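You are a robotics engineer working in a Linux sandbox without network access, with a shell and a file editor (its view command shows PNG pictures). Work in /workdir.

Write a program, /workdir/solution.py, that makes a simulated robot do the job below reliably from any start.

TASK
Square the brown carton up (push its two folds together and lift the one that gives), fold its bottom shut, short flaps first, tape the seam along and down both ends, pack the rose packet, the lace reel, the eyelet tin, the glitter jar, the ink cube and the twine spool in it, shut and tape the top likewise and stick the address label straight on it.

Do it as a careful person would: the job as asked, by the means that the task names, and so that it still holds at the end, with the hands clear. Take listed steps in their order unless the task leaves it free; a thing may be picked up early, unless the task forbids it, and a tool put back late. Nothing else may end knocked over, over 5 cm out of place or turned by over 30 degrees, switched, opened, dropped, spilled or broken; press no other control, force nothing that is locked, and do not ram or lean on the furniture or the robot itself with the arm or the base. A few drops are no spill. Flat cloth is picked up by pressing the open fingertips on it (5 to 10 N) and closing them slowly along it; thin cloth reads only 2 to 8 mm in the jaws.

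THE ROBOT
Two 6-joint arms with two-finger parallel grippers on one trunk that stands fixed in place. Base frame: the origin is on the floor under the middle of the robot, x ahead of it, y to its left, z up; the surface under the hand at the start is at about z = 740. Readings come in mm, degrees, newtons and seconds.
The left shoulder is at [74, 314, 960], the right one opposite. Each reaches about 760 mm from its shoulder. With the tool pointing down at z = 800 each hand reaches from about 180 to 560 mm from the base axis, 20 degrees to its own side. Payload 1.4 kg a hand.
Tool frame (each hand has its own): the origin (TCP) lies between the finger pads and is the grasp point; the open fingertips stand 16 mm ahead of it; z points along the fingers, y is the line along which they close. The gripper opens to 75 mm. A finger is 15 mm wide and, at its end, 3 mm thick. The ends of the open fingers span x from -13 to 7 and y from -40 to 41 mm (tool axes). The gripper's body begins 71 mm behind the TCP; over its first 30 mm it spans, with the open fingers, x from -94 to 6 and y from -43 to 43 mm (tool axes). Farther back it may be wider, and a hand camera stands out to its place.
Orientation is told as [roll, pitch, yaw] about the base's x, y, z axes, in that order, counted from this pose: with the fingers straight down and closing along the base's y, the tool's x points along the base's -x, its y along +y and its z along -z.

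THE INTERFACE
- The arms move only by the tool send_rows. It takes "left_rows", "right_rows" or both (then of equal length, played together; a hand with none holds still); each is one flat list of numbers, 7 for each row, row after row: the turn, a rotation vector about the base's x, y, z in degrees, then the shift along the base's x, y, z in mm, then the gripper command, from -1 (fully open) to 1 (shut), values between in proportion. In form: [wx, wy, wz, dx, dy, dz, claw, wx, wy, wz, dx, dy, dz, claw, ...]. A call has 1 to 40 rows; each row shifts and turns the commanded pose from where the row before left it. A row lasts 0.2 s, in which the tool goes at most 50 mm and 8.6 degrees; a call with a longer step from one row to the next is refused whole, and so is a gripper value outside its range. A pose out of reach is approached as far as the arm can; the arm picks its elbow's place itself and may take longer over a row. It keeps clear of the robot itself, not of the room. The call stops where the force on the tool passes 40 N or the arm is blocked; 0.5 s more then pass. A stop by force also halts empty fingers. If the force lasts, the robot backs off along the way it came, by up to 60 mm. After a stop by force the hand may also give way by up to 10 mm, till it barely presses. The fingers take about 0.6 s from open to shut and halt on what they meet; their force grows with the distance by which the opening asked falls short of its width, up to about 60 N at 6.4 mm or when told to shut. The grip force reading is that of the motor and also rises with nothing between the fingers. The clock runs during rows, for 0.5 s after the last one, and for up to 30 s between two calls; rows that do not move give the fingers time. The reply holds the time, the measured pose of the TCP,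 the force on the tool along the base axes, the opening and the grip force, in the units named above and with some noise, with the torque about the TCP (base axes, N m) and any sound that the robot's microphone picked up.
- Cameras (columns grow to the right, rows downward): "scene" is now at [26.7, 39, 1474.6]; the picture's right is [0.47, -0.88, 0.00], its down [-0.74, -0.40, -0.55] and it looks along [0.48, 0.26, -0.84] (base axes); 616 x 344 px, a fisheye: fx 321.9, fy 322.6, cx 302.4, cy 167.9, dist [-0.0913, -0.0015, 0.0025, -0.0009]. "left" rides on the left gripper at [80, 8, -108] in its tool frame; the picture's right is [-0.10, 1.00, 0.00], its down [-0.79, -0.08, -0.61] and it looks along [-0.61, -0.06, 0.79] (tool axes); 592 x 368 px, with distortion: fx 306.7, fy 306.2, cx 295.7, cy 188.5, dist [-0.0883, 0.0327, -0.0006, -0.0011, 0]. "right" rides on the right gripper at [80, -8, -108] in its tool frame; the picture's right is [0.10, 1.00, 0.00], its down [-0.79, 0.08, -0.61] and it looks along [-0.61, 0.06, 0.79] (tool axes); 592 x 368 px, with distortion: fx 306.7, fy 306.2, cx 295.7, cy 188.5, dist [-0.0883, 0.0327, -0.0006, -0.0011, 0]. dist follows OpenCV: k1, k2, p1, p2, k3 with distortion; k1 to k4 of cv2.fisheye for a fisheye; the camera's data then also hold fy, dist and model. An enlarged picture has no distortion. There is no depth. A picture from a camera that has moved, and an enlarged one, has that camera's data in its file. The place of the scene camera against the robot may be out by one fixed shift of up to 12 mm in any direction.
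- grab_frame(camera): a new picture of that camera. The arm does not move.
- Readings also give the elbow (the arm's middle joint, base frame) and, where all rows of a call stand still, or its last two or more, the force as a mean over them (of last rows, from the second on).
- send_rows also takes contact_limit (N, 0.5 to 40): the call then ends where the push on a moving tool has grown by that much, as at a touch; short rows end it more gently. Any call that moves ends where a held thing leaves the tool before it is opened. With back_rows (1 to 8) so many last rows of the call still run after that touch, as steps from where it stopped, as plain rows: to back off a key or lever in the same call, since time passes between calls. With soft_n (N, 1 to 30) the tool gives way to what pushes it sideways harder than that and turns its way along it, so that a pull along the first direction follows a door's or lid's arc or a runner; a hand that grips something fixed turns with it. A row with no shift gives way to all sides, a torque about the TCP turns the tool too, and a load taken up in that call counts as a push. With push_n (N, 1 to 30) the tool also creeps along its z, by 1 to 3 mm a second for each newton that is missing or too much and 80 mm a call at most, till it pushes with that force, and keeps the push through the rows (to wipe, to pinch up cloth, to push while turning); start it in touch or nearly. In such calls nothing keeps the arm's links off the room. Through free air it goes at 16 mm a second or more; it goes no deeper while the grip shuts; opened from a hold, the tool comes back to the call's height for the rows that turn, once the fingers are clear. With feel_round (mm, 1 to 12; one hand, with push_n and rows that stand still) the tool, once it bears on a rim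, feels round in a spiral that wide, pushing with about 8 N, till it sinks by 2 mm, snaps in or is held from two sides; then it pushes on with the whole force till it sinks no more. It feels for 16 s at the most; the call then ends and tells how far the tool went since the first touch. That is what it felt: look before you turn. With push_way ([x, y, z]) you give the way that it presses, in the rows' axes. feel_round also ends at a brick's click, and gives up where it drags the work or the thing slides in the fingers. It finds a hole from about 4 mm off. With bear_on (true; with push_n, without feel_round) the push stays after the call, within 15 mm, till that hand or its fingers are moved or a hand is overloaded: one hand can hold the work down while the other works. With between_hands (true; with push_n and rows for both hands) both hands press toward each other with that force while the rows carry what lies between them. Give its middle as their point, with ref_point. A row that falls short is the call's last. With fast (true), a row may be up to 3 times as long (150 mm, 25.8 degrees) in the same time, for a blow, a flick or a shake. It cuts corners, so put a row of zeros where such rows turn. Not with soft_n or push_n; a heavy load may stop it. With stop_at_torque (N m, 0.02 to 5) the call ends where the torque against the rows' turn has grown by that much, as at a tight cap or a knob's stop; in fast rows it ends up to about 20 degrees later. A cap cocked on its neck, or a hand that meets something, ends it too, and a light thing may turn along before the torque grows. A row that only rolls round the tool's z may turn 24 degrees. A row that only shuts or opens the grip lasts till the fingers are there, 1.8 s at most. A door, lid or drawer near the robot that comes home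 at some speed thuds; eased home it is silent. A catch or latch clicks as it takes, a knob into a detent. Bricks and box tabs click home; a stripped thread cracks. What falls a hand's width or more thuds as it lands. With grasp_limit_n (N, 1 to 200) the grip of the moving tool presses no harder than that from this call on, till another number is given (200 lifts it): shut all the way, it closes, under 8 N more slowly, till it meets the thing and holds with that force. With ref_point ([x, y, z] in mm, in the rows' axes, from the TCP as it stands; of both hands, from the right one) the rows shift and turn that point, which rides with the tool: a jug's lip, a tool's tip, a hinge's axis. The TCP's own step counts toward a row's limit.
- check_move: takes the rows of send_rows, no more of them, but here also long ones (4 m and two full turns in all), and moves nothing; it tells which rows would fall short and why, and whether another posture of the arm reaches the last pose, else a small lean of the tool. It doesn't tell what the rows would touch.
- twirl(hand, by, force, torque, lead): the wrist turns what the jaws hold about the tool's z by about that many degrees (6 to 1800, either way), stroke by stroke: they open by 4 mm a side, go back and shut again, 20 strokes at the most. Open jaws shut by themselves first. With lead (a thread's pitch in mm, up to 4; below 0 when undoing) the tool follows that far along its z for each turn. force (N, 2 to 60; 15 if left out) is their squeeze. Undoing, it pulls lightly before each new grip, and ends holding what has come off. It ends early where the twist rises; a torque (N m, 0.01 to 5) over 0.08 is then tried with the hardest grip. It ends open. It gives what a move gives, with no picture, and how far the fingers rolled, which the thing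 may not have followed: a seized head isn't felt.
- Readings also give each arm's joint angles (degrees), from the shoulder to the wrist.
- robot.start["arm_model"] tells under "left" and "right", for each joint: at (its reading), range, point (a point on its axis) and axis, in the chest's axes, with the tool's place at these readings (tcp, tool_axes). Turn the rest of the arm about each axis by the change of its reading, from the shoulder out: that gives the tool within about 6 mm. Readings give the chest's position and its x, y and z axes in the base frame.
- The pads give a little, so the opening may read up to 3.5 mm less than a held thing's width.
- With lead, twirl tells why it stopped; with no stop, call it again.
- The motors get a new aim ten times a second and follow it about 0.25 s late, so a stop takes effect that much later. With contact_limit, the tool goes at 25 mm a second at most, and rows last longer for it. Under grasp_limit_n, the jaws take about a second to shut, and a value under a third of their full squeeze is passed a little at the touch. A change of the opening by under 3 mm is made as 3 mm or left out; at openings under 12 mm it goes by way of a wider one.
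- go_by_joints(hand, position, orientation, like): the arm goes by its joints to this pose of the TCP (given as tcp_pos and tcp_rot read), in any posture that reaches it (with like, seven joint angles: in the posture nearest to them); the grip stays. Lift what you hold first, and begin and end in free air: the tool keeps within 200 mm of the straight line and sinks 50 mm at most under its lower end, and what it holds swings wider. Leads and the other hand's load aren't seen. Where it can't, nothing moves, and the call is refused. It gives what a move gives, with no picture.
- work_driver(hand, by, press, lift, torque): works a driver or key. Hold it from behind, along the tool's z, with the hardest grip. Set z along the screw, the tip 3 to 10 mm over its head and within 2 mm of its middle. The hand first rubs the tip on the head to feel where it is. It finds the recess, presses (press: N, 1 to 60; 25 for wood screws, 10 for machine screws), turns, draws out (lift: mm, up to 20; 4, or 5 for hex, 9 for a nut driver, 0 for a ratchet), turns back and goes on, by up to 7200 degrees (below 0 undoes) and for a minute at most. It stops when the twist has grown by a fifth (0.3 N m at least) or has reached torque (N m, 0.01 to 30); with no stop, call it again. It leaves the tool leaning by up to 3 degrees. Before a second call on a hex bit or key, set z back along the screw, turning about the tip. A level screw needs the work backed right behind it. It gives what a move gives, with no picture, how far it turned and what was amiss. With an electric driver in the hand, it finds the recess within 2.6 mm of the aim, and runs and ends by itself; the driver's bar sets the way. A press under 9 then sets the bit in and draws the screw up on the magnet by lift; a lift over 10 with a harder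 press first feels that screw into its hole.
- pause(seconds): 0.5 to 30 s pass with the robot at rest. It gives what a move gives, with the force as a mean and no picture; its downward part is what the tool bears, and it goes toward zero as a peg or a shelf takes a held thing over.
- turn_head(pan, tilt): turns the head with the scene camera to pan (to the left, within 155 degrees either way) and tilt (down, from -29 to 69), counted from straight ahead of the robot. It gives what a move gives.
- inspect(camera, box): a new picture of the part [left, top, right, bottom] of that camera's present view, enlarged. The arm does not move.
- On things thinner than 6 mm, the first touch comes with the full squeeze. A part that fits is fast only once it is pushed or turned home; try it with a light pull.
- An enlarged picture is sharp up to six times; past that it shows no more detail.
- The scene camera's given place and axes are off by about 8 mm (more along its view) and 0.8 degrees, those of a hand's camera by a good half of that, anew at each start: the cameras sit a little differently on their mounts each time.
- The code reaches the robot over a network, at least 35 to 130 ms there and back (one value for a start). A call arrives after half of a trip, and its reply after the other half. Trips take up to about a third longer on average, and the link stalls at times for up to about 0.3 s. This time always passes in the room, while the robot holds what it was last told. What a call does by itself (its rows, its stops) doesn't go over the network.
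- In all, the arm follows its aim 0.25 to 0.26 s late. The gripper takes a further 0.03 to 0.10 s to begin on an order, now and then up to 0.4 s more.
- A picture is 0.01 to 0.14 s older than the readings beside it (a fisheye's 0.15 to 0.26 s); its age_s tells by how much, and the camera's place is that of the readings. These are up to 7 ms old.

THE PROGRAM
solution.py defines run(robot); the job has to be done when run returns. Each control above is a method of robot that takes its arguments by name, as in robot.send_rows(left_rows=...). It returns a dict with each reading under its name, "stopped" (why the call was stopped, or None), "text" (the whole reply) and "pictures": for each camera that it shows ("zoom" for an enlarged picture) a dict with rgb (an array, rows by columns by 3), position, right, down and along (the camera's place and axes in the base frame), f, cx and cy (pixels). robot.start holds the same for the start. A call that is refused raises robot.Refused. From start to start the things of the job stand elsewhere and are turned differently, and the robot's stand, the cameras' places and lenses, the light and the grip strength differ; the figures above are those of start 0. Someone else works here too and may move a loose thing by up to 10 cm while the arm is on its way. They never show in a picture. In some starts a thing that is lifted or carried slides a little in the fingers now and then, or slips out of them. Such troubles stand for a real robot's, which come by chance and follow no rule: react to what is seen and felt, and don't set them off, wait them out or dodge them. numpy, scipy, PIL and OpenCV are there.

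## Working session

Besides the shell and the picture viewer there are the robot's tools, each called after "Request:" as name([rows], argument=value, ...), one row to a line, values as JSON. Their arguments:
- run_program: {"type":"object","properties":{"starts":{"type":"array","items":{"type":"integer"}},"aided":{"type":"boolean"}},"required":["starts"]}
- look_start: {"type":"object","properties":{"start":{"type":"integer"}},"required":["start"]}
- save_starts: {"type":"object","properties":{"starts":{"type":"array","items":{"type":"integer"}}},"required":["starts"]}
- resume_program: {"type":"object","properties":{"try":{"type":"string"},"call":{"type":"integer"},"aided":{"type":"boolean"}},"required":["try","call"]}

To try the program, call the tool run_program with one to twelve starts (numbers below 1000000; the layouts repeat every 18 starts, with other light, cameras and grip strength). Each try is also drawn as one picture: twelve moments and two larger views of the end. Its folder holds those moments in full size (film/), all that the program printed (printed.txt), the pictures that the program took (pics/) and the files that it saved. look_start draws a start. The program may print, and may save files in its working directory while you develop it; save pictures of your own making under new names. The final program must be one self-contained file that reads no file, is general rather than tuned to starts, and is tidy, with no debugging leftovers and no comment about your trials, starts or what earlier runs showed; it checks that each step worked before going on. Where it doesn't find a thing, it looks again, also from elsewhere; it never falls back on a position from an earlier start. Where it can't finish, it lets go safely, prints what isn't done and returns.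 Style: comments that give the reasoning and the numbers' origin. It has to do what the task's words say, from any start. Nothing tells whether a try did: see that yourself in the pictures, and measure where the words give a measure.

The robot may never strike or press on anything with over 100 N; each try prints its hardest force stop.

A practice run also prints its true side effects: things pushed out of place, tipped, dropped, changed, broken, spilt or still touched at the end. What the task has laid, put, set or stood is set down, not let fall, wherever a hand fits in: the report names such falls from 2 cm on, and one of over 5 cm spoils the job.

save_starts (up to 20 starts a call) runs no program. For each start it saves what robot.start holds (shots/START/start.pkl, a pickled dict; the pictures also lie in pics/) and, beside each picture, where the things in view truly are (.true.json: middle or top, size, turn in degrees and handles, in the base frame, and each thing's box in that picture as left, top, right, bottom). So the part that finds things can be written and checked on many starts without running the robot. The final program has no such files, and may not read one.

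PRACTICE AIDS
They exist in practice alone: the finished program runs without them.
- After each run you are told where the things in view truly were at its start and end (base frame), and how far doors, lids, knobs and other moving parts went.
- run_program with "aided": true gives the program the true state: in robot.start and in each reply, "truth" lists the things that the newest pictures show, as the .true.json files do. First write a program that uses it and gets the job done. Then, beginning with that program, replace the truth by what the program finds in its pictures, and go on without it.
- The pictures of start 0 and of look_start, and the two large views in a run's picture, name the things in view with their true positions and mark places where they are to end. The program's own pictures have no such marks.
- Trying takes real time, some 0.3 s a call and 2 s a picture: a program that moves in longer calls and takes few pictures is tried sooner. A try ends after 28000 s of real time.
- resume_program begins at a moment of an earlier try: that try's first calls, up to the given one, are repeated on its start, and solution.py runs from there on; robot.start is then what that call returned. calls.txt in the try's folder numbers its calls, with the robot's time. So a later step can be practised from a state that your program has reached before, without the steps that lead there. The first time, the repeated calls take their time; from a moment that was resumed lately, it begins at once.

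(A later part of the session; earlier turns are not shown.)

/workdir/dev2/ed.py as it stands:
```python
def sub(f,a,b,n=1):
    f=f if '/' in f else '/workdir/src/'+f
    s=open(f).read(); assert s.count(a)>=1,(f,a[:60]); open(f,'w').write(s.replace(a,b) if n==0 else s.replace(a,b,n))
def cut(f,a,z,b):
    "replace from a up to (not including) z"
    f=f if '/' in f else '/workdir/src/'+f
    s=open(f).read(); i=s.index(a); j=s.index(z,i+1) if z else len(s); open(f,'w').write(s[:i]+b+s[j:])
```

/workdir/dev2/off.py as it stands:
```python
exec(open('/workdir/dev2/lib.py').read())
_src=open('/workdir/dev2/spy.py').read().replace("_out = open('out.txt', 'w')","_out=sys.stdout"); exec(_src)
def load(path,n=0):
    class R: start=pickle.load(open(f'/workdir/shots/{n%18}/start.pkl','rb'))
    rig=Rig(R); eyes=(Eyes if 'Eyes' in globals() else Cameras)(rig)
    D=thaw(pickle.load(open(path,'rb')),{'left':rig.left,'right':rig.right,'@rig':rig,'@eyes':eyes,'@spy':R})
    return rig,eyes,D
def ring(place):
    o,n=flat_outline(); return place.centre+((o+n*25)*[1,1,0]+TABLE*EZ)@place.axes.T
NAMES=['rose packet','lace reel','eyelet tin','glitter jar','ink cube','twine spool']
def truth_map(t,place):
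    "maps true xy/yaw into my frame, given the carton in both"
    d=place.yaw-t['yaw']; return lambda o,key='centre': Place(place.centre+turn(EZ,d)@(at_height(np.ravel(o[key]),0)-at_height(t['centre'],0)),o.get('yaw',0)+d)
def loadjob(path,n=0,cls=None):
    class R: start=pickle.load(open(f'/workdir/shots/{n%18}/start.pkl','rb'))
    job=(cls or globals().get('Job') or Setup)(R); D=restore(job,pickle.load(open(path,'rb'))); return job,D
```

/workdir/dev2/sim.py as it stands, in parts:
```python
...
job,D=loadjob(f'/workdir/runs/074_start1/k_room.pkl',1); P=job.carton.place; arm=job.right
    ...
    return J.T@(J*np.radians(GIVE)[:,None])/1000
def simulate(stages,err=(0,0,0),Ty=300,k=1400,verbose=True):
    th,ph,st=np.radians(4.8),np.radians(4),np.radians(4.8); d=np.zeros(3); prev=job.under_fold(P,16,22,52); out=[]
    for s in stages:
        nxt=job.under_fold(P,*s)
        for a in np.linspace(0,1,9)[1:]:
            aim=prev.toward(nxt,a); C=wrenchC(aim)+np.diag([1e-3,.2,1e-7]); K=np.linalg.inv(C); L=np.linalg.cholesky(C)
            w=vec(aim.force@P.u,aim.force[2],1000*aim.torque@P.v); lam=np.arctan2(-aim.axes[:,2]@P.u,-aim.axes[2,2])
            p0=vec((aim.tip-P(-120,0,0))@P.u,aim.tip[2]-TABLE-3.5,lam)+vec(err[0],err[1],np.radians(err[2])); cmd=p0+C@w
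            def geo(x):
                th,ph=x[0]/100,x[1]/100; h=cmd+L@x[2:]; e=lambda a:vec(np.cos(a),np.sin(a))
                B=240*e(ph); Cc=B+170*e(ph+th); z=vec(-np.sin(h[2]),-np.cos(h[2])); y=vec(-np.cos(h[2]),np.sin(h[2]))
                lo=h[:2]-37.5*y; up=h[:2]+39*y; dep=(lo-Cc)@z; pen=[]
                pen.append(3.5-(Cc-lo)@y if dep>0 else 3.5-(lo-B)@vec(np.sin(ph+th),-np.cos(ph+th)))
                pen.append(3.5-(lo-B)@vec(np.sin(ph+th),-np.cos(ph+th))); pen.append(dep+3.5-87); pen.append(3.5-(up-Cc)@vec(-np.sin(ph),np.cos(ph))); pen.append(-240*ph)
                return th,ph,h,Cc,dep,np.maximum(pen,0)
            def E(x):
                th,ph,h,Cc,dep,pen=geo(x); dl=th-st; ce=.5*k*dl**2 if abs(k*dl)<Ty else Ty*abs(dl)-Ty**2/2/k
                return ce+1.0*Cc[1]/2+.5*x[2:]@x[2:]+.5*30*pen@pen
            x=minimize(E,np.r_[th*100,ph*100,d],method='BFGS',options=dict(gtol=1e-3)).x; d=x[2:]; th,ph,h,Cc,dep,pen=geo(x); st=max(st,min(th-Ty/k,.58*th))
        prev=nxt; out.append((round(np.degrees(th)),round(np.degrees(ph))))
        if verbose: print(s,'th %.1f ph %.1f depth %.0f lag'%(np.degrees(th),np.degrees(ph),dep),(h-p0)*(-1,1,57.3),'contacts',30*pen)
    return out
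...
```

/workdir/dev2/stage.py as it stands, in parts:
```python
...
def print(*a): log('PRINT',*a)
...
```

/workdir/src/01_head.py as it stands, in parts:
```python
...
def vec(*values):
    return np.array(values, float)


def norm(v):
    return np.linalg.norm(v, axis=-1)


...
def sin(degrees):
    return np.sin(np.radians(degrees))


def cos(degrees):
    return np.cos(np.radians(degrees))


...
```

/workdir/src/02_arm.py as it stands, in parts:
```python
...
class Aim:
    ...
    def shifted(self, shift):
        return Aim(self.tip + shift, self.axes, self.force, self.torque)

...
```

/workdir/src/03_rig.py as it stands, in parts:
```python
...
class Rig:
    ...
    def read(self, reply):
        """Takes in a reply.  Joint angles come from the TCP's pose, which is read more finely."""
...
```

Request:
run_program(starts=[1,7], aided=true)

```text
start 1: the program ran to its end; ended at 512 s after 276 calls; force stops 0; side effects: none; picture: runs/075_start1/film.png
truly, at the start (base frame, mm): brown carton middle [454.0, 7.0, 742.0], turned -78.0 degrees; rose packet middle [617.0, 363.0, 757.0], turned 134.0 degrees; brown carton inside top [410.0, -2.0, 828.0], turned -78.0 degrees; lace reel middle [335.0, 168.0, 753.0], turned 90.0 degrees; eyelet tin middle [420.0, 217.0, 753.0], turned 70.0 degrees; glitter jar middle [414.0, 353.0, 759.0], turned 172.0 degrees; ink cube middle [559.0, 221.0, 752.0], turned 86.0 degrees; twine spool middle [633.0, 150.0, 759.0], turned -155.0 degrees; address label middle [711.0, -242.0, 815.0], turned -111.0 degrees; brown carton front bottom flap middle [362.0, -12.0, 742.0], turned to 0.0 degrees (shut 90.0, open 0.0); brown carton left bottom flap middle [359.0, 24.0, 749.0], turned to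 0.0 degrees (shut 90.0, open 0.0); brown carton back bottom flap middle [397.0, -178.0, 752.0], turned to 0.0 degrees (shut 90.0, open 0.0); brown carton left wall middle [447.0, 42.0, 749.0], turned to 2.0 degrees (shut 90.0, open 0.0); brown carton back wall middle [488.0, -159.0, 752.0], turned to 178.0 degrees (shut 90.0, open 0.0); second stapler arm middle [466.0, 435.0, 781.0], turned to -0.0 degrees (shut 0.0, open 9.0); brown carton front top flap middle [546.0, 27.0, 742.0], turned to 0.0 degrees (shut 90.0, open 0.0)
truly, at the end (base frame, mm): brown carton middle [430.0, -96.0, 742.0], turned -90.0 degrees; rose packet middle [617.0, 363.0, 757.0], turned 134.0 degrees; brown carton inside top [385.0, -96.0, 828.0], turned -90.0 degrees; lace reel middle [335.0, 168.0, 753.0], turned 90.0 degrees; eyelet tin middle [462.0, 293.0, 753.0], turned 81.0 degrees; glitter jar middle [414.0, 353.0, 759.0], turned 172.0 degrees; ink cube middle [559.0, 221.0, 752.0], turned 86.0 degrees; twine spool middle [633.0, 150.0, 759.0], turned -155.0 degrees; address label middle [711.0, -242.0, 815.0], turned -111.0 degrees; second stapler arm middle [466.0, 435.0, 781.0], turned to -0.0 degrees (shut 0.0, open 9.0); red tape gun middle [449.0, -459.0, 769.0], turned 3.0 degrees; brown carton right bottom flap middle [341.0, -302.0, 750.0], turned to -0.1 degrees (shut 90.0, open 0.0); parcel tape roll middle [485.0, -640.0, 764.0], turned -90.0 degrees
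truly, parts that move: brown carton front bottom flap turns from 90 (shut) to 0 (open) degrees: 0 at the start, -0.1 to 0.1 on the way, 0 at the end; brown carton left bottom flap turns from 90 (shut) to 0 (open) degrees: 0 at the start, 0 to 0.8 on the way, 0.4 at the end; brown carton back bottom flap turns from 90 (shut) to 0 (open) degrees: 0 at the start, 0 to 0.5 on the way, 0.4 at the end; brown carton left wall turns from 90 (shut) to 0 (open) degrees: 2 at the start, 2 to 33.6 on the way, 5.3 at the end; brown carton back wall turns from 90 (shut) to 0 (open) degrees: 178 at the start, 146.4 to 178 on the way, 174.7 at the end; second stapler arm turns from 0 (shut) to 9 (open) degrees: -0 at the start, -0 to -0 on the way, -0 at the end; brown carton front top flap turns from 90 (shut) to 0 (open) degrees: 0 at the start, 0 to 0.3 on the way, 0.2 at the end; brown carton left top flap turns from 90 (shut) to 0 (open) degrees: 0 at the start, 0 to 0 on the way, 0 at the end

start 7: the program ran to its end; ended at 558 s after 293 calls; force stops 0; side effects: none; picture: runs/075_start7/film.png
truly, at the start (base frame, mm): brown carton middle [348.0, 33.0, 742.0], turned -103.0 degrees; rose packet middle [570.0, 246.0, 757.0], turned -58.0 degrees; brown carton inside top [304.0, 43.0, 828.0], turned -103.0 degrees; lace reel middle [231.0, 281.0, 753.0], turned 134.0 degrees; eyelet tin middle [449.0, 249.0, 753.0], turned -124.0 degrees; glitter jar middle [577.0, 42.0, 759.0], turned -78.0 degrees; ink cube middle [542.0, -88.0, 752.0], turned -95.0 degrees; twine spool middle [353.0, 227.0, 759.0], turned 98.0 degrees; address label middle [575.0, -297.0, 815.0], turned -73.0 degrees; red tape gun middle [340.0, -432.0, 769.0], turned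 5.0 degrees; brown carton left bottom flap middle [268.0, 87.0, 749.0], turned to 0.0 degrees (shut 90.0, open 0.0); brown carton left wall middle [356.0, 67.0, 749.0], turned to 2.0 degrees (shut 90.0, open 0.0); brown carton front bottom flap middle [256.0, 54.0, 742.0], turned to 0.0 degrees (shut 90.0, open 0.0); second stapler arm middle [366.0, 385.0, 781.0], turned to -0.0 degrees (shut 0.0, open 9.0); brown carton left top flap middle [443.0, 47.0, 749.0], turned to 0.0 degrees (shut 90.0, open 0.0); parcel tape roll middle [385.0, -690.0, 764.0], turned -90.0 degrees
truly, at the end (base frame, mm): brown carton middle [391.0, -38.0, 742.0], turned -91.0 degrees; rose packet middle [570.0, 246.0, 757.0], turned -58.0 degrees; brown carton inside top [346.0, -37.0, 828.0], turned -91.0 degrees; lace reel middle [231.0, 281.0, 753.0], turned 134.0 degrees; eyelet tin middle [300.0, 326.0, 753.0], turned -141.0 degrees; glitter jar middle [368.0, 304.0, 759.0], turned -81.0 degrees; ink cube middle [482.0, 327.0, 752.0], turned -28.0 degrees; twine spool middle [324.0, 216.0, 759.0], turned 124.0 degrees; address label middle [580.0, -353.0, 815.0], turned -43.0 degrees; red tape gun middle [340.0, -432.0, 769.0], turned 5.0 degrees; second stapler arm middle [366.0, 385.0, 781.0], turned to -0.0 degrees (shut 0.0, open 9.0); parcel tape roll middle [385.0, -690.0, 764.0], turned -90.0 degrees; stapler middle [365.0, 385.0, 756.0], turned -5.0 degrees
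truly, parts that move: brown carton left bottom flap turns from 90 (shut) to 0 (open) degrees: 0 at the start, -0.1 to 0.8 on the way, 0.3 at the end; brown carton left wall turns from 90 (shut) to 0 (open) degrees: 2 at the start, 2 to 33.8 on the way, 6.7 at the end; brown carton front bottom flap turns from 90 (shut) to 0 (open) degrees: 0 at the start, -0.1 to 0.1 on the way, 0 at the end; second stapler arm turns from 0 (shut) to 9 (open) degrees: -0 at the start, -0 to -0 on the way, -0 at the end; brown carton left top flap turns from 90 (shut) to 0 (open) degrees: 0 at the start, 0 to 0 on the way, 0 at the end; brown carton right wall turns from 90 (shut) to 0 (open) degrees: 2 at the start, 2 to 2 on the way, 2 at the end; brown carton right top flap turns from 90 (shut) to 0 (open) degrees: -0 at the start, -0 to -0 on the way, -0 at the end; brown carton back wall turns from 90 (shut) to 0 (open) degrees: 178 at the start, 146.2 to 178 on the way, 173.3 at the end
```

```bash
cd /workdir; sed -n '/== room/,$p' runs/075_start1/out.txt | grep -v "^    f" | cut -c1-200; echo; sed -n '/== room/,$p' runs/075_start7/out.txt | grep -v "^    f" | cut -c1-200 | head -24
```

```text
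== room call 116 t220
  flat [423.6  -5.4] -88.1 [420.0, -10.0, 742.0]
  @ pinned 136 t250 [424.0, -10.0, 742.0] -89.0 0 | l [-0.6 -1.8  0.7] F[ 1. -2. 13.] w74.2 | r [-0.2 -1.1 -1.1] F[ 0.  1. -1.] w75.1
  @ primed 141 t260 [423.0, -7.0, 742.0] -88.0 0 rw=13.8 lw=13.8 | l [-1.4 -0.8  0.5] F[ 1. -1. 13.] w74.2 | r [ 1.5 -3.8 -3.6] F[-2. -2. -0.] w75.1
  @ stop 153 t279 [422.0, -5.0, 750.0] -88.0 4 rw=4.7 lw=4.7 | l [0.5 0.3 0.9] F[ 0.  0. 12.] w0.0 | r [ 0.2 -2.2 -4.2] F[ 1. -1. -2.] w75.1
  @ push 156 t284 [423.0, -5.0, 743.0] -88.0 1 rw=30.4 lw=30.4 | l [0.  0.3 1.4] F[ 2.  3. 10.] w0.0 | r [-0.2 -4.9 -5.4] F[ 1. -6. -1.] w75.1
  @ push 158 t286 [423.0, -5.0, 742.0] -88.0 0 rw=33.6 lw=33.6 | l [-0.   0.8  0.7] F[-2.  7. 10.] w0.0 | r [ 0.1 -1.3 -0.7] F[-2. -8.  2.] w75.1
  @ upright 161 t293 [423.0, -6.0, 742.0] -88.0 0 lw=5.2 rw=5.2 | l [0.3 0.6 1. ] F[ 1.  0. 11.] w0.0 | r [ 0.2  0.9 -1. ] F[-2. -1. -1.] w75.1
  @ push 163 t295 [423.0, -6.0, 742.0] -88.0 0 lw=5.2 rw=5.2 | l [0.1 0.1 1.2] F[1. 5. 7.] w0.0 | r [-0.2 23.9  4.3] F[-3. -1. -1.] w75.1
  @ push 165 t297 [423.0, -6.0, 742.0] -88.0 0 lw=5.2 rw=5.2 | l [0.3 0.2 0.9] F[-2.  5.  9.] w0.0 | r [ 0.8 22.   2.5] F[-0. -1. -2.] w75.1
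  @ push 167 t299 [423.0, -6.0, 742.0] -88.0 0 lw=5.2 rw=5.2 | l [ 0.2 -0.1  1.1] F[2. 4. 9.] w0.0 | r [ 0.7 17.3  1.9] F[-1. -0. -1.] w75.1
  @ push 169 t301 [423.0, -6.0, 742.0] -88.0 0 lw=5.2 | l [ 0.1 -0.2  1.1] F[-3.  3. 10.] w0.0 | r [ 1.4 11.6  1.2] F[-3.  0. -1.] w75.1
  @ square 171 t305 [423.0, -11.0, 742.0] -87.0 0 lw=5.5 | l [-0.2 -3.9  2.4] F[-5.  0.  2.] w0.0 | r [0.8 6.6 1. ] F[-2. -2. -0.] w75.1
  @ bent 173 t309 [427.0, -93.0, 742.0] -87.0 0 lw=5.8 | l [ 0.  -1.   1.9] F[2. 1. 2.] w0.0 | r [-0.2  1.4  1.2] F[ 0. -0.  1.] w75.1
  @ held 178 t328 [427.0, -93.0, 742.0] -87.0 0 lw=5.8 | l [-0.2 -0.5 -0.2] F[0. 0. 1.] w0.0 | r [ 2.7 -3.4 -4.6] F[-1. -1. -0.] w75.1
PRINT At 342 s: the carton does not look as it should.
 line 1751, in square_up  line 2450, in see_carton  line 1768, in see_carton
  @ trouble 187 t342 [427.0, -93.0, 742.0] -87.0 0
  flat [431.2 -89. ] -86.9 [427.0, -93.0, 742.0]
  drag [431.2 -89. ] -86.9 [422. -10.] -90.0 (((110.0, -70, 753.0), np.float64(122.60731093426074), 20), 75.0, 8)
  flat [427.7  -8.7] -90.0 [424.0, -13.0, 742.0]
  @ pinned 227 t418 [427.0, -14.0, 742.0] -91.0 0 rw=2.2 lw=2.2 | l [-0.3 -1.5  0.8] F[ 0. -2. 13.] w74.2 | r [-0.2 -0.1 -2.2] F[ 0. -0. -0.] w75.1
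  @ primed 234 t430 [427.0, -13.0, 742.0] -91.0 0 rw=14.6 lw=14.6 | l [-0.1 -1.4  1.1] F[-1. -1. 14.] w74.3 | r [ 0.  -2.9 -3.4] F[-3.  0. -2.] w75.1
  @ stop 243 t446 [427.0, -11.0, 742.0] -91.0 0 rw=14.7 lw=14.7 | l [ 0.4 -0.   0.4] F[ 3. -0.  9.] w0.0 | r [-0.  -1.1 -2.1] F[ 0. -0. -0.] w75.1
  @ push 246 t451 [428.0, -10.0, 742.0] -90.0 0 rw=33.4 lw=33.4 | l [-0.2 -0.5  0.3] F[-0.  3.  9.] w0.0 | r [ 0.8 -2.8 -1.4] F[ 2. -9.  1.] w75.1
  @ upright 249 t459 [428.0, -11.0, 742.0] -90.0 0 lw=4.9 rw=4.9 | l [0.3 0.1 0.3] F[ 2.  1. 10.] w0.0 | r [ 0.5 -0.1 -0.7] F[ 0. -1. -1.] w75.1
  @ push 251 t461 [428.0, -11.0, 742.0] -90.0 0 lw=4.9 rw=4.9 | l [-0.1 -0.3  0.4] F[0. 4. 7.] w0.0 | r [ 1.7 22.9  4.7] F[ 2. -0. -0.] w75.1
  @ push 253 t463 [428.0, -11.0, 742.0] -90.0 0 lw=4.9 rw=4.9 | l [ 0.  -0.5  0.6] F[-1.  4.  6.] w0.0 | r [ 1.4 21.8  2.2] F[ 0. -0. -2.] w75.1
  @ push 255 t465 [428.0, -11.0, 742.0] -90.0 0 lw=4.9 rw=4.9 | l [ 0.1 -0.4  0.5] F[3. 4. 8.] w0.0 | r [ 1.6 16.1  1.9] F[-2.  1.  0.] w75.1
  @ push 257 t467 [428.0, -11.0, 742.0] -90.0 0 lw=4.9 | l [-0.2 -1.3  0.6] F[3. 3. 9.] w0.0 | r [ 0.5 10.8  0.4] F[1. 0. 0.] w75.1
  @ square 259 t470 [428.0, -15.0, 742.0] -90.0 0 lw=5.1 | l [ 0.  -4.6  2.7] F[0. 0. 0.] w0.0 | r [-0.3  5.1  1.9] F[-3. -2. -1.] w75.1
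  @ bent 261 t475 [430.0, -96.0, 742.0] -90.0 0 lw=5.3 | l [-0.4 -0.8  1.5] F[1. 1. 2.] w0.0 | r [-1.4  0.4  1.7] F[1. 1. 1.] w75.1
  @ held 266 t494 [430.0, -96.0, 742.0] -90.0 0 lw=5.3 | l [ 0.5 -0.1  1.6] F[-0. -1.  1.] w0.0 | r [ 0.8 -3.9 -4.6] F[ 0. -1. -0.] w75.1
PRINT At 508 s: the carton does not look as it should.
 line 1751, in square_up  line 2450, in see_carton  line 1768, in see_carton
  @ trouble 275 t508 [430.0, -96.0, 742.0] -90.0 0
  File "solution.py", line 2460, in attempt
  File "solution.py", line 1233, in attempt
  File "solution.py", line 1751, in square_up
  File "solution.py", line 2450, in see_carton
  File "solution.py", line 1768, in see_carton
<run_path>.Trouble: the carton does not look as it should
  @ fail 276 t508 [430.0, -96.0, 742.0] -90.0 0
== fail call 276 t508
real 549

== room call 135 t270
  flat [403.2  39.8] -92.1 [391.0, 39.0, 742.0]
  @ pinned 152 t297 [397.0, 37.0, 742.0] -93.0 0 | l [-0.9  0.2 -0.3] F[ 0. -2. 15.] w74.2 | r [ 0.4 -0.5 -0.8] F[ 1. -0. -1.] w75.0
  @ primed 158 t308 [396.0, 43.0, 742.0] -91.0 0 lw=13.7 | l [-1.4  2.4 -0.3] F[-1.  2. 14.] w74.4 | r [ 2.1 -2.  -1.8] F[-2. -2. -1.] w75.0
  @ stop 170 t327 [396.0, 44.0, 750.0] -91.0 4 lw=4.7 | l [-0.1 -0.   0.6] F[-2. -0.  9.] w0.0 | r [ 1.5 -1.8 -1.8] F[-1.  0. -0.] w75.0
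  @ push 173 t332 [395.0, 44.0, 743.0] -92.0 1 lw=30.2 | l [-0.3 -0.2  0.8] F[0. 3. 9.] w0.0 | r [-0.2 -4.4 -3.7] F[ 1. -6.  1.] w75.0
  @ push 175 t333 [395.0, 44.0, 742.0] -92.0 0 lw=32.8 | l [-0.2  0.7  0.4] F[-1.  5.  8.] w0.0 | r [ 0.1 -1.7 -0.9] F[ 0. -7.  2.] w75.0
  @ upright 178 t341 [395.0, 43.0, 742.0] -91.0 0 lw=4.8 | l [-0.  -0.2  0.8] F[1. 0. 8.] w0.0 | r [0.8 0.9 0.1] F[-4. -0. -1.] w75.0
  @ push 180 t343 [395.0, 43.0, 742.0] -91.0 0 lw=4.8 | l [-0.1  0.4  0.6] F[1. 6. 7.] w0.0 | r [ 1.5 23.6  6.3] F[ 0. -1. -0.] w75.0
  @ push 182 t345 [395.0, 43.0, 742.0] -91.0 0 lw=4.8 | l [-0.2  0.3  0.6] F[-2.  6.  9.] w0.0 | r [ 2.1 21.9  4.4] F[ 0. -0. -2.] w75.0
  @ push 184 t347 [395.0, 43.0, 742.0] -91.0 0 lw=4.8 | l [-0.2  0.1  0.7] F[2. 5. 9.] w0.0 | r [ 2.8 16.6  3.4] F[-2. -0. -1.] w75.0
  @ push 186 t349 [395.0, 43.0, 742.0] -91.0 0 lw=4.8 | l [-0.3 -0.4  0.8] F[-2.  4.  8.] w0.0 | r [ 0.7 11.9  2.5] F[-1. -1.  0.] w75.0
  @ square 188 t352 [394.0, 37.0, 742.0] -91.0 0 lw=5 | l [ 0.1 -2.9  2.4] F[ 0. -0.  1.] w0.0 | r [0.2 6.2 2.4] F[-4. -1. -1.] w75.0
  @ bent 190 t357 [394.0, -45.0, 742.0] -91.0 0 lw=5.2 | l [-0.  -0.5  1.9] F[-2.  1.  2.] w0.0 | r [-0.3  0.5  3.3] F[-0. -1.  1.] w75.0
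  @ held 195 t376 [394.0, -45.0, 742.0] -91.0 0 lw=5.2 | l [ 0.  -1.1  0.3] F[-0. -0. -0.] w0.0 | r [ 2.2 -5.  -3.3] F[-1. -1. -0.] w75.0
PRINT At 390 s: the carton does not look as it should.
 line 1751, in square_up  line 2450, in see_carton  line 1768, in see_carton
  @ trouble 204 t390 [394.0, -45.0, 742.0] -91.0 0
  flat [405.9 -43.8] -91.6 [394.0, -45.0, 742.0]
  drag [405.9 -43.8] -91.6 [405.  40.] -90.0 (((110.0, -70, 753.0), np.float64(131.35292641551848), 20), 75.0, 8)
  flat [405.6  42.5] -90.1 [393.0, 41.0, 742.0]
  @ pinned 238 t460 [399.0, 40.0, 742.0] -90.0 0 lw=2.6 | l [-0.9 -0.1  0.3] F[ 1. -2. 12.] w74.2 | r [ 1.2 -1.9 -1. ] F[-0.  1.  1.] w75.0
  @ primed 245 t472 [399.0, 41.0, 742.0] -90.0 0 lw=14.3 | l [-1.   0.1  0.4] F[ 2. -0. 12.] w74.2 | r [-0.1 -2.7 -2.6] F[-2. -2. -2.] w75.0
  @ stop 256 t490 [398.0, 42.0, 742.0] -90.0 0 lw=14.3 | l [ 0.2 -0.8  0.7] F[-2. -0.  7.] w0.0 | r [-0.5 -1.6 -1.4] F[ 0. -0. -0.] w75.0
```

```bash
cd /workdir/dev2; python3 - <<'E'
exec(open('ed.py').read())
f='/workdir/dev2/sim.py'
sub(f,'Ty=300,k=1400','Ty=95,k=800,mu=0')
sub(f,"ce=.5*k*dl**2 if abs(k*dl)<Ty else Ty*abs(dl)-Ty**2/2/k","ce=.5*k*dl**2+Ty*np.sqrt((th-th0)**2+1e-5)")
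sub(f,"            def geo(x):","            th0=th\n            def geo(x):")
sub(f,"st=max(st,min(th-Ty/k,.58*th))","st=st+(max(.5*th,st)-st)*(.03 if len(out)!=WAIT[0] else .4)")
sub(f,"def simulate","WAIT=[4]\ndef simulate")
sub(f,"th,ph,st=np.radians(4.8),np.radians(4),np.radians(4.8)","th,ph,st=np.radians(4.8),np.radians(4),np.radians(1)")
sub(f,"return ce+1.0*Cc[1]/2","return ce+1.1*Cc[1]/2")
sub(f,"pen.append(3.5-(Cc-lo)@y if dep>0 else 3.5-(lo-B)@vec(np.sin(ph+th),-np.cos(ph+th)))","pen.append(R-(Cc-lo)@y if dep>0 else R-np.linalg.norm(Cc-lo))")
sub(f,"pen.append(3.5-(lo-B)@vec(np.sin(ph+th),-np.cos(ph+th)));","pen.append(R-(lo-B)@vec(np.sin(ph+th),-np.cos(ph+th)) if dep>0 else 0);")
sub(f,"WAIT=[4]","WAIT=[4]; R=2.0")
sub(f,"prev=nxt; out.append((round(np.degrees(th)),round(np.degrees(ph))))","prev=nxt; out.append((round(np.degrees(th)),round(np.degrees(ph)),dep))")
E
cat > t1.py <<'E'
__name__='x'; exec(open('/workdir/dev2/sim.py').read())
U=job.under_fold
def uf(P,angle,depth,lean,force=0,out=0): return U(P,angle,depth,lean,force).shifted(out*P.u)
job.under_fold=uf
dep=lambda l,c=0:(75*sin(l)-5-c)/cos(l)
print('074: real 18/4 29/0 16.7/8 16.7/11 16.7/14 17.6/18 25/19')
simulate([(22,45,55),(30,60,55),(32,84,54,4),(32,84,54,9),(35,50,42,5),(37,29,30,6),(40,14,20,6),(50,14,20,5),(62,14,20,4)],(3,-2,0))
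print('075: real 30.4/1 33.6/0 then off')
simulate([(22,45,55),(32,60,54),(36,84,51,5),(36,84,51,10)]+[(34,dep(l),l,0,o) for l,o in ((42,4),(32,8),(22,10),(10,10))]+[(34,dep(10),10,10)],(3,-2,0))
E
time python3 t1.py
```

```text
074: real 18/4 29/0 16.7/8 16.7/11 16.7/14 17.6/18 25/19
(22, 45, 55) th 4.1 ph 7.1 depth 47 lag [-0.8 -1.2 -0.3] contacts [0.6 0.  0.  0.  0. ]
(30, 60, 55) th 3.6 ph 11.0 depth 70 lag [-0.6 -1.  -0.2] contacts [0.6 0.  0.  0.  0. ]
(32, 84, 54, 4) th 22.5 ph 3.1 depth 84 lag [-5.1 -4.6 -1.8] contacts [4.7 0.  8.7 0.  0. ]
(32, 84, 54, 9) th 27.7 ph 1.3 depth 84 lag [-0.3 -0.8 -0.1] contacts [4.  0.  7.8 0.  0. ]
(35, 50, 42, 5) th 16.2 ph 9.0 depth 68 lag [5.5 2.9 1.7] contacts [0.6 0.  0.  0.  0. ]
(37, 29, 30, 6) th 14.9 ph 11.9 depth 58 lag [9.2 3.5 2.7] contacts [0.7 0.  0.  0.  0. ]
(40, 14, 20, 6) th 13.8 ph 15.3 depth 55 lag [10.5  3.2  3.2] contacts [3.5 0.  0.  2.5 0. ]
(50, 14, 20, 5) th 9.4 ph 22.6 depth 71 lag [9.9 3.2 3. ] contacts [3.4 0.  0.  2.8 0. ]
(62, 14, 20, 4) th 6.9 ph 29.0 depth 84 lag [0.9 3.6 0.9] contacts [9.2 0.  5.8 4.7 0. ]
075: real 30.4/1 33.6/0 then off
(22, 45, 55) th 4.1 ph 7.1 depth 47 lag [-0.8 -1.2 -0.3] contacts [0.6 0.  0.  0.  0. ]
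(32, 60, 54) th 3.6 ph 11.9 depth 72 lag [-0.6 -1.  -0.2] contacts [0.6 0.  0.  0.  0. ]
(36, 84, 51, 5) th 29.2 ph 2.0 depth 84 lag [-4.1 -3.5 -1.4] contacts [4.6 0.  8.2 0.  0. ]
(36, 84, 51, 10) th 33.3 ph 0.7 depth 84 lag [0.8 0.1 0.3] contacts [4.  0.  7.5 0.  0. ]
(34, np.float64(60.80213967430612), 42, 0, 4) th 18.5 ph 6.1 depth 66 lag [-0.9 -0.9 -0.3] contacts [0.6 0.  0.  0.  0. ]
(34, np.float64(40.96930937638908), 32, 0, 8) th 17.2 ph 6.2 depth 41 lag [-1.4 -1.  -0.4] contacts [0.8 0.  0.  0.  0. ]
(34, np.float64(24.90929322424884), 22, 0, 10) th 16.4 ph 6.0 depth 22 lag [-2.1 -0.9 -0.6] contacts [1. 0. 0. 0. 0.]
(34, np.float64(8.147390493706148), 10, 0, 10) th 12.0 ph -0.0 depth -47 lag [0. 0. 0.] contacts [0.  0.  0.  0.  0.9]
(34, np.float64(8.147390493706148), 10, 10) th 9.9 ph -0.0 depth -38 lag [24.1  2.6  6.5] contacts [0.  0.  0.  0.  0.9]
real	0m2.431s
user	0m1.962s
sys	0m0.236s
```

```bash
cd /workdir/dev2; cat > t1.py <<'E'
__name__='x'; exec(open('/workdir/dev2/sim.py').read())
import multiprocessing as mp
U=job.under_fold
def uf(P,angle,depth,lean,force=0,out=0): return U(P,angle,depth,lean,force).shifted(out*P.u)
job.under_fold=uf
dep=lambda l,c=0:(75*sin(l)-5-c)/cos(l)
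errs=[vec(3,-2,0)+e for e in ((0,0,0),(7,0,0),(-7,0,0),(0,5,0),(0,-5,0),(0,0,3.5),(0,0,-3.5),(-5,4,3),(5,4,3),(5,-4,-3),(-5,4,-3),(5,4,-3),(-5,-4,3))]
def ev(a):
    top,L,F,o=a
    head=[(22,45,55),(32,60,54),(37,84,50,5),(37,84,50,10)]
    new=head+[(top,dep(l),l,0,o) for l in (42,32,22,L)]+[(top,dep(L),L,F),(top+10,dep(L),L,F-1),(56,dep(L),L,7),(68,dep(L),L,5)]
    r=[simulate(new,err,verbose=False) for err in errs]
    return a,' '.join('ok' if x[-1][0]>55 and x[-1][1]<8 else 'OFF' if x[-1][2]<0 else 'LOCK' for x in r),min(round(s[2]) for s in r[0][4:])
with mp.get_context('fork').Pool(2) as p:
    for r in p.imap(ev,[(top,L,F,o) for top in (35,) for L in (10,13,16) for F in (8,12) for o in (-4,0,4)]): print(*r)
E
time OMP_NUM_THREADS=1 python3 t1.py
```

```text
Traceback (most recent call last):
  File "/workdir/dev2/t1.py", line 15, in <module>
    for r in p.imap(ev,[(top,L,F,o) for top in (35,) for L in (10,13,16) for F in (8,12) for o in (-4,0,4)]): print(*r)
             ~~~~~~^^^^^^^^^^^^^^^^^^^^^^^^^^^^^^^^^^^^^^^^^^^^^^^^^^^^^^^^^^^^^^^^^^^^^^^^^^^^^^^^^^^^^^^^^
_pickle.PicklingError: Can't pickle <function ev at 0x7fd94ba663e0>: import of module 'x' failed

real	0m0.703s
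user	0m0.477s
sys	0m0.073s
```

```bash
cd /workdir/dev2; sed -i "s/^import multiprocessing as mp/import multiprocessing as mp; __name__='__main__'/" t1.py; time OMP_NUM_THREADS=1 python3 t1.py
```

```text
(35, 10, 8, -4) ok ok LOCK ok ok ok ok ok LOCK ok LOCK ok LOCK 11
(35, 10, 8, 0) ok LOCK ok ok ok ok ok ok LOCK ok ok ok ok 11
(35, 10, 8, 4) ok LOCK ok ok ok ok ok ok LOCK ok ok ok ok 11
(35, 10, 12, -4) ok ok LOCK ok ok ok ok ok LOCK ok LOCK ok LOCK 11
(35, 10, 12, 0) ok LOCK ok ok ok ok ok ok LOCK ok ok ok ok 11
(35, 10, 12, 4) ok LOCK ok ok ok LOCK ok ok LOCK ok ok ok ok 11
(35, 13, 8, -4) ok LOCK LOCK ok LOCK LOCK LOCK ok LOCK ok LOCK ok LOCK 16
(35, 13, 8, 0) ok LOCK LOCK ok ok LOCK ok ok LOCK ok ok ok ok 16
(35, 13, 8, 4) ok LOCK ok LOCK ok LOCK ok ok LOCK ok ok LOCK ok 16
(35, 13, 12, -4) ok LOCK LOCK ok LOCK LOCK LOCK ok LOCK ok LOCK ok LOCK 16
(35, 13, 12, 0) ok LOCK LOCK ok ok LOCK ok ok LOCK ok ok ok ok 16
(35, 13, 12, 4) ok LOCK ok LOCK ok LOCK ok LOCK LOCK ok ok LOCK ok 16
(35, 16, 8, -4) ok LOCK LOCK LOCK LOCK LOCK LOCK LOCK LOCK LOCK LOCK LOCK LOCK 21
(35, 16, 8, 0) ok LOCK LOCK LOCK ok LOCK ok LOCK LOCK ok LOCK LOCK ok 21
(35, 16, 8, 4) LOCK LOCK ok LOCK ok LOCK ok LOCK LOCK ok ok LOCK ok 26
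(35, 16, 12, -4) LOCK LOCK LOCK LOCK LOCK LOCK LOCK LOCK LOCK LOCK LOCK LOCK LOCK 26
(35, 16, 12, 0) LOCK LOCK LOCK LOCK ok LOCK ok LOCK LOCK ok LOCK LOCK ok 28
(35, 16, 12, 4) LOCK LOCK ok LOCK ok LOCK ok LOCK LOCK ok ok LOCK ok 26
real	1m25.494s
user	2m42.891s
sys	0m0.093s
```

```bash
cd /workdir/dev2; cat > t1.py <<'E'
__name__='x'; exec(open('/workdir/dev2/sim.py').read())
import multiprocessing as mp; __name__='__main__'
U=job.under_fold
def uf(P,angle,depth,lean,force=0,out=0): return U(P,angle,depth,lean,force).shifted(out*P.u)
job.under_fold=uf
dep=lambda l,c=0:(75*sin(l)-5-c)/cos(l)
errs=[vec(3,-2,0)+e for e in ((0,0,0),(7,0,0),(-7,0,0),(0,5,0),(0,-5,0),(0,0,3.5),(0,0,-3.5),(-5,4,3),(5,4,3),(5,-4,-3),(-5,4,-3),(5,4,-3),(-5,-4,3))]
def ev(a):
    top,L,F,o=a
    head=[(22,45,55),(32,60,54),(37,84,50,5),(37,84,50,10),(30,dep(42),42)]
    new=head+[(t,dep(l),l,0,o) for t,l in (((28+top)/2,32),(top,22),(top,L))]+[(top,dep(L),L,F),(top+8,dep(L),L,F),(36,dep(L),L,F-2),(46,dep(L),L,9),(56,dep(L),L,7),(68,dep(L),L,5)]
    r=[simulate(new,err,verbose=False) for err in errs]
    return a,' '.join('ok' if x[-1][0]>55 and x[-1][1]<8 else 'OFF' if x[-1][2]<0 else 'LOCK' for x in r),['%d/%d/%d'%s for s in r[0][7:]]
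with mp.get_context('fork').Pool(2) as p:
    for r in p.imap(ev,[(top,L,F,o) for top in (17,22) for L in (10,13) for F in (12,17) for o in (3,)]): print(*r)
E
time OMP_NUM_THREADS=1 python3 t1.py
```

```text
(17, 10, 12, 3) OFF OFF ok OFF OFF OFF OFF ok OFF OFF OFF OFF ok ['11/0/-7', '4/2/-1', '4/0/-32', '5/0/-56', '5/0/-74', '5/0/-89', '5/0/-102']
(17, 10, 17, 3) OFF OFF ok OFF OFF OFF OFF ok OFF OFF OFF OFF ok ['11/0/-7', '13/0/0', '12/0/-5', '10/0/-33', '9/0/-62', '8/0/-80', '8/0/-94']
(17, 13, 12, 3) OFF OFF ok OFF ok LOCK OFF ok OFF OFF ok OFF ok ['11/0/-3', '8/1/0', '7/0/-19', '7/0/-43', '7/0/-61', '6/0/-76', '6/0/-88']
(17, 13, 17, 3) OFF OFF ok OFF ok OFF OFF ok OFF OFF ok OFF ok ['11/0/-3', '11/0/0', '10/0/-4', '9/0/-29', '8/0/-56', '8/0/-72', '7/0/-85']
(22, 10, 12, 3) OFF OFF ok OFF OFF OFF OFF OFF OFF OFF OFF OFF ok ['12/0/-18', '10/0/-10', '9/0/-29', '8/0/-46', '8/0/-65', '7/0/-82', '7/0/-96']
(22, 10, 17, 3) OFF OFF OFF OFF OFF OFF OFF OFF OFF OFF OFF OFF ok ['12/0/-18', '10/0/-2', '9/0/-21', '8/0/-37', '8/0/-65', '7/0/-82', '7/0/-96']
(22, 13, 12, 3) OFF OFF ok OFF ok OFF OFF ok OFF OFF ok OFF ok ['12/0/-13', '10/0/-5', '9/0/-24', '8/0/-39', '8/0/-58', '7/0/-73', '7/0/-86']
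(22, 13, 17, 3) OFF OFF ok OFF ok OFF OFF ok OFF OFF ok OFF ok ['12/0/-13', '11/2/-1', '10/0/-14', '9/0/-30', '8/0/-57', '8/0/-73', '7/0/-85']
real	0m43.945s
user	1m22.817s
sys	0m0.221s
```

```bash
cd /workdir; ls; ls src dev2; wc -l src/*
```

```text
__pycache__
dev
dev2
pics
runs
shots
solution.py
src
start0
dev2:
c1.py
c2.py
c3.py
c4.py
c5.py
c6.py
c7.py
c8.py
e.py
ed.py
lay.py
lib.py
mk.py
mk.sh
off.py
p1.py
s1.py
s2.py
sim.py
spy.py
stage.py
sv.py
t1.py
t2.py
t3.py
v.py

src:
01_head.py
02_arm.py
03_rig.py
04_view.py
05_carton.py
06_eyes.py
07_things.py
08_setup.py
09_handling.py
10_flat.py
11_fold.py
12_tape.py
13_pack.py
14_label.py
15_job.py
   130 src/01_head.py
   198 src/02_arm.py
   233 src/03_rig.py
    84 src/04_view.py
    77 src/05_carton.py
   268 src/06_eyes.py
   224 src/07_things.py
    90 src/08_setup.py
   211 src/09_handling.py
   256 src/10_flat.py
   145 src/11_fold.py
   211 src/12_tape.py
   134 src/13_pack.py
    69 src/14_label.py
    46 src/15_job.py
  2376 total
```

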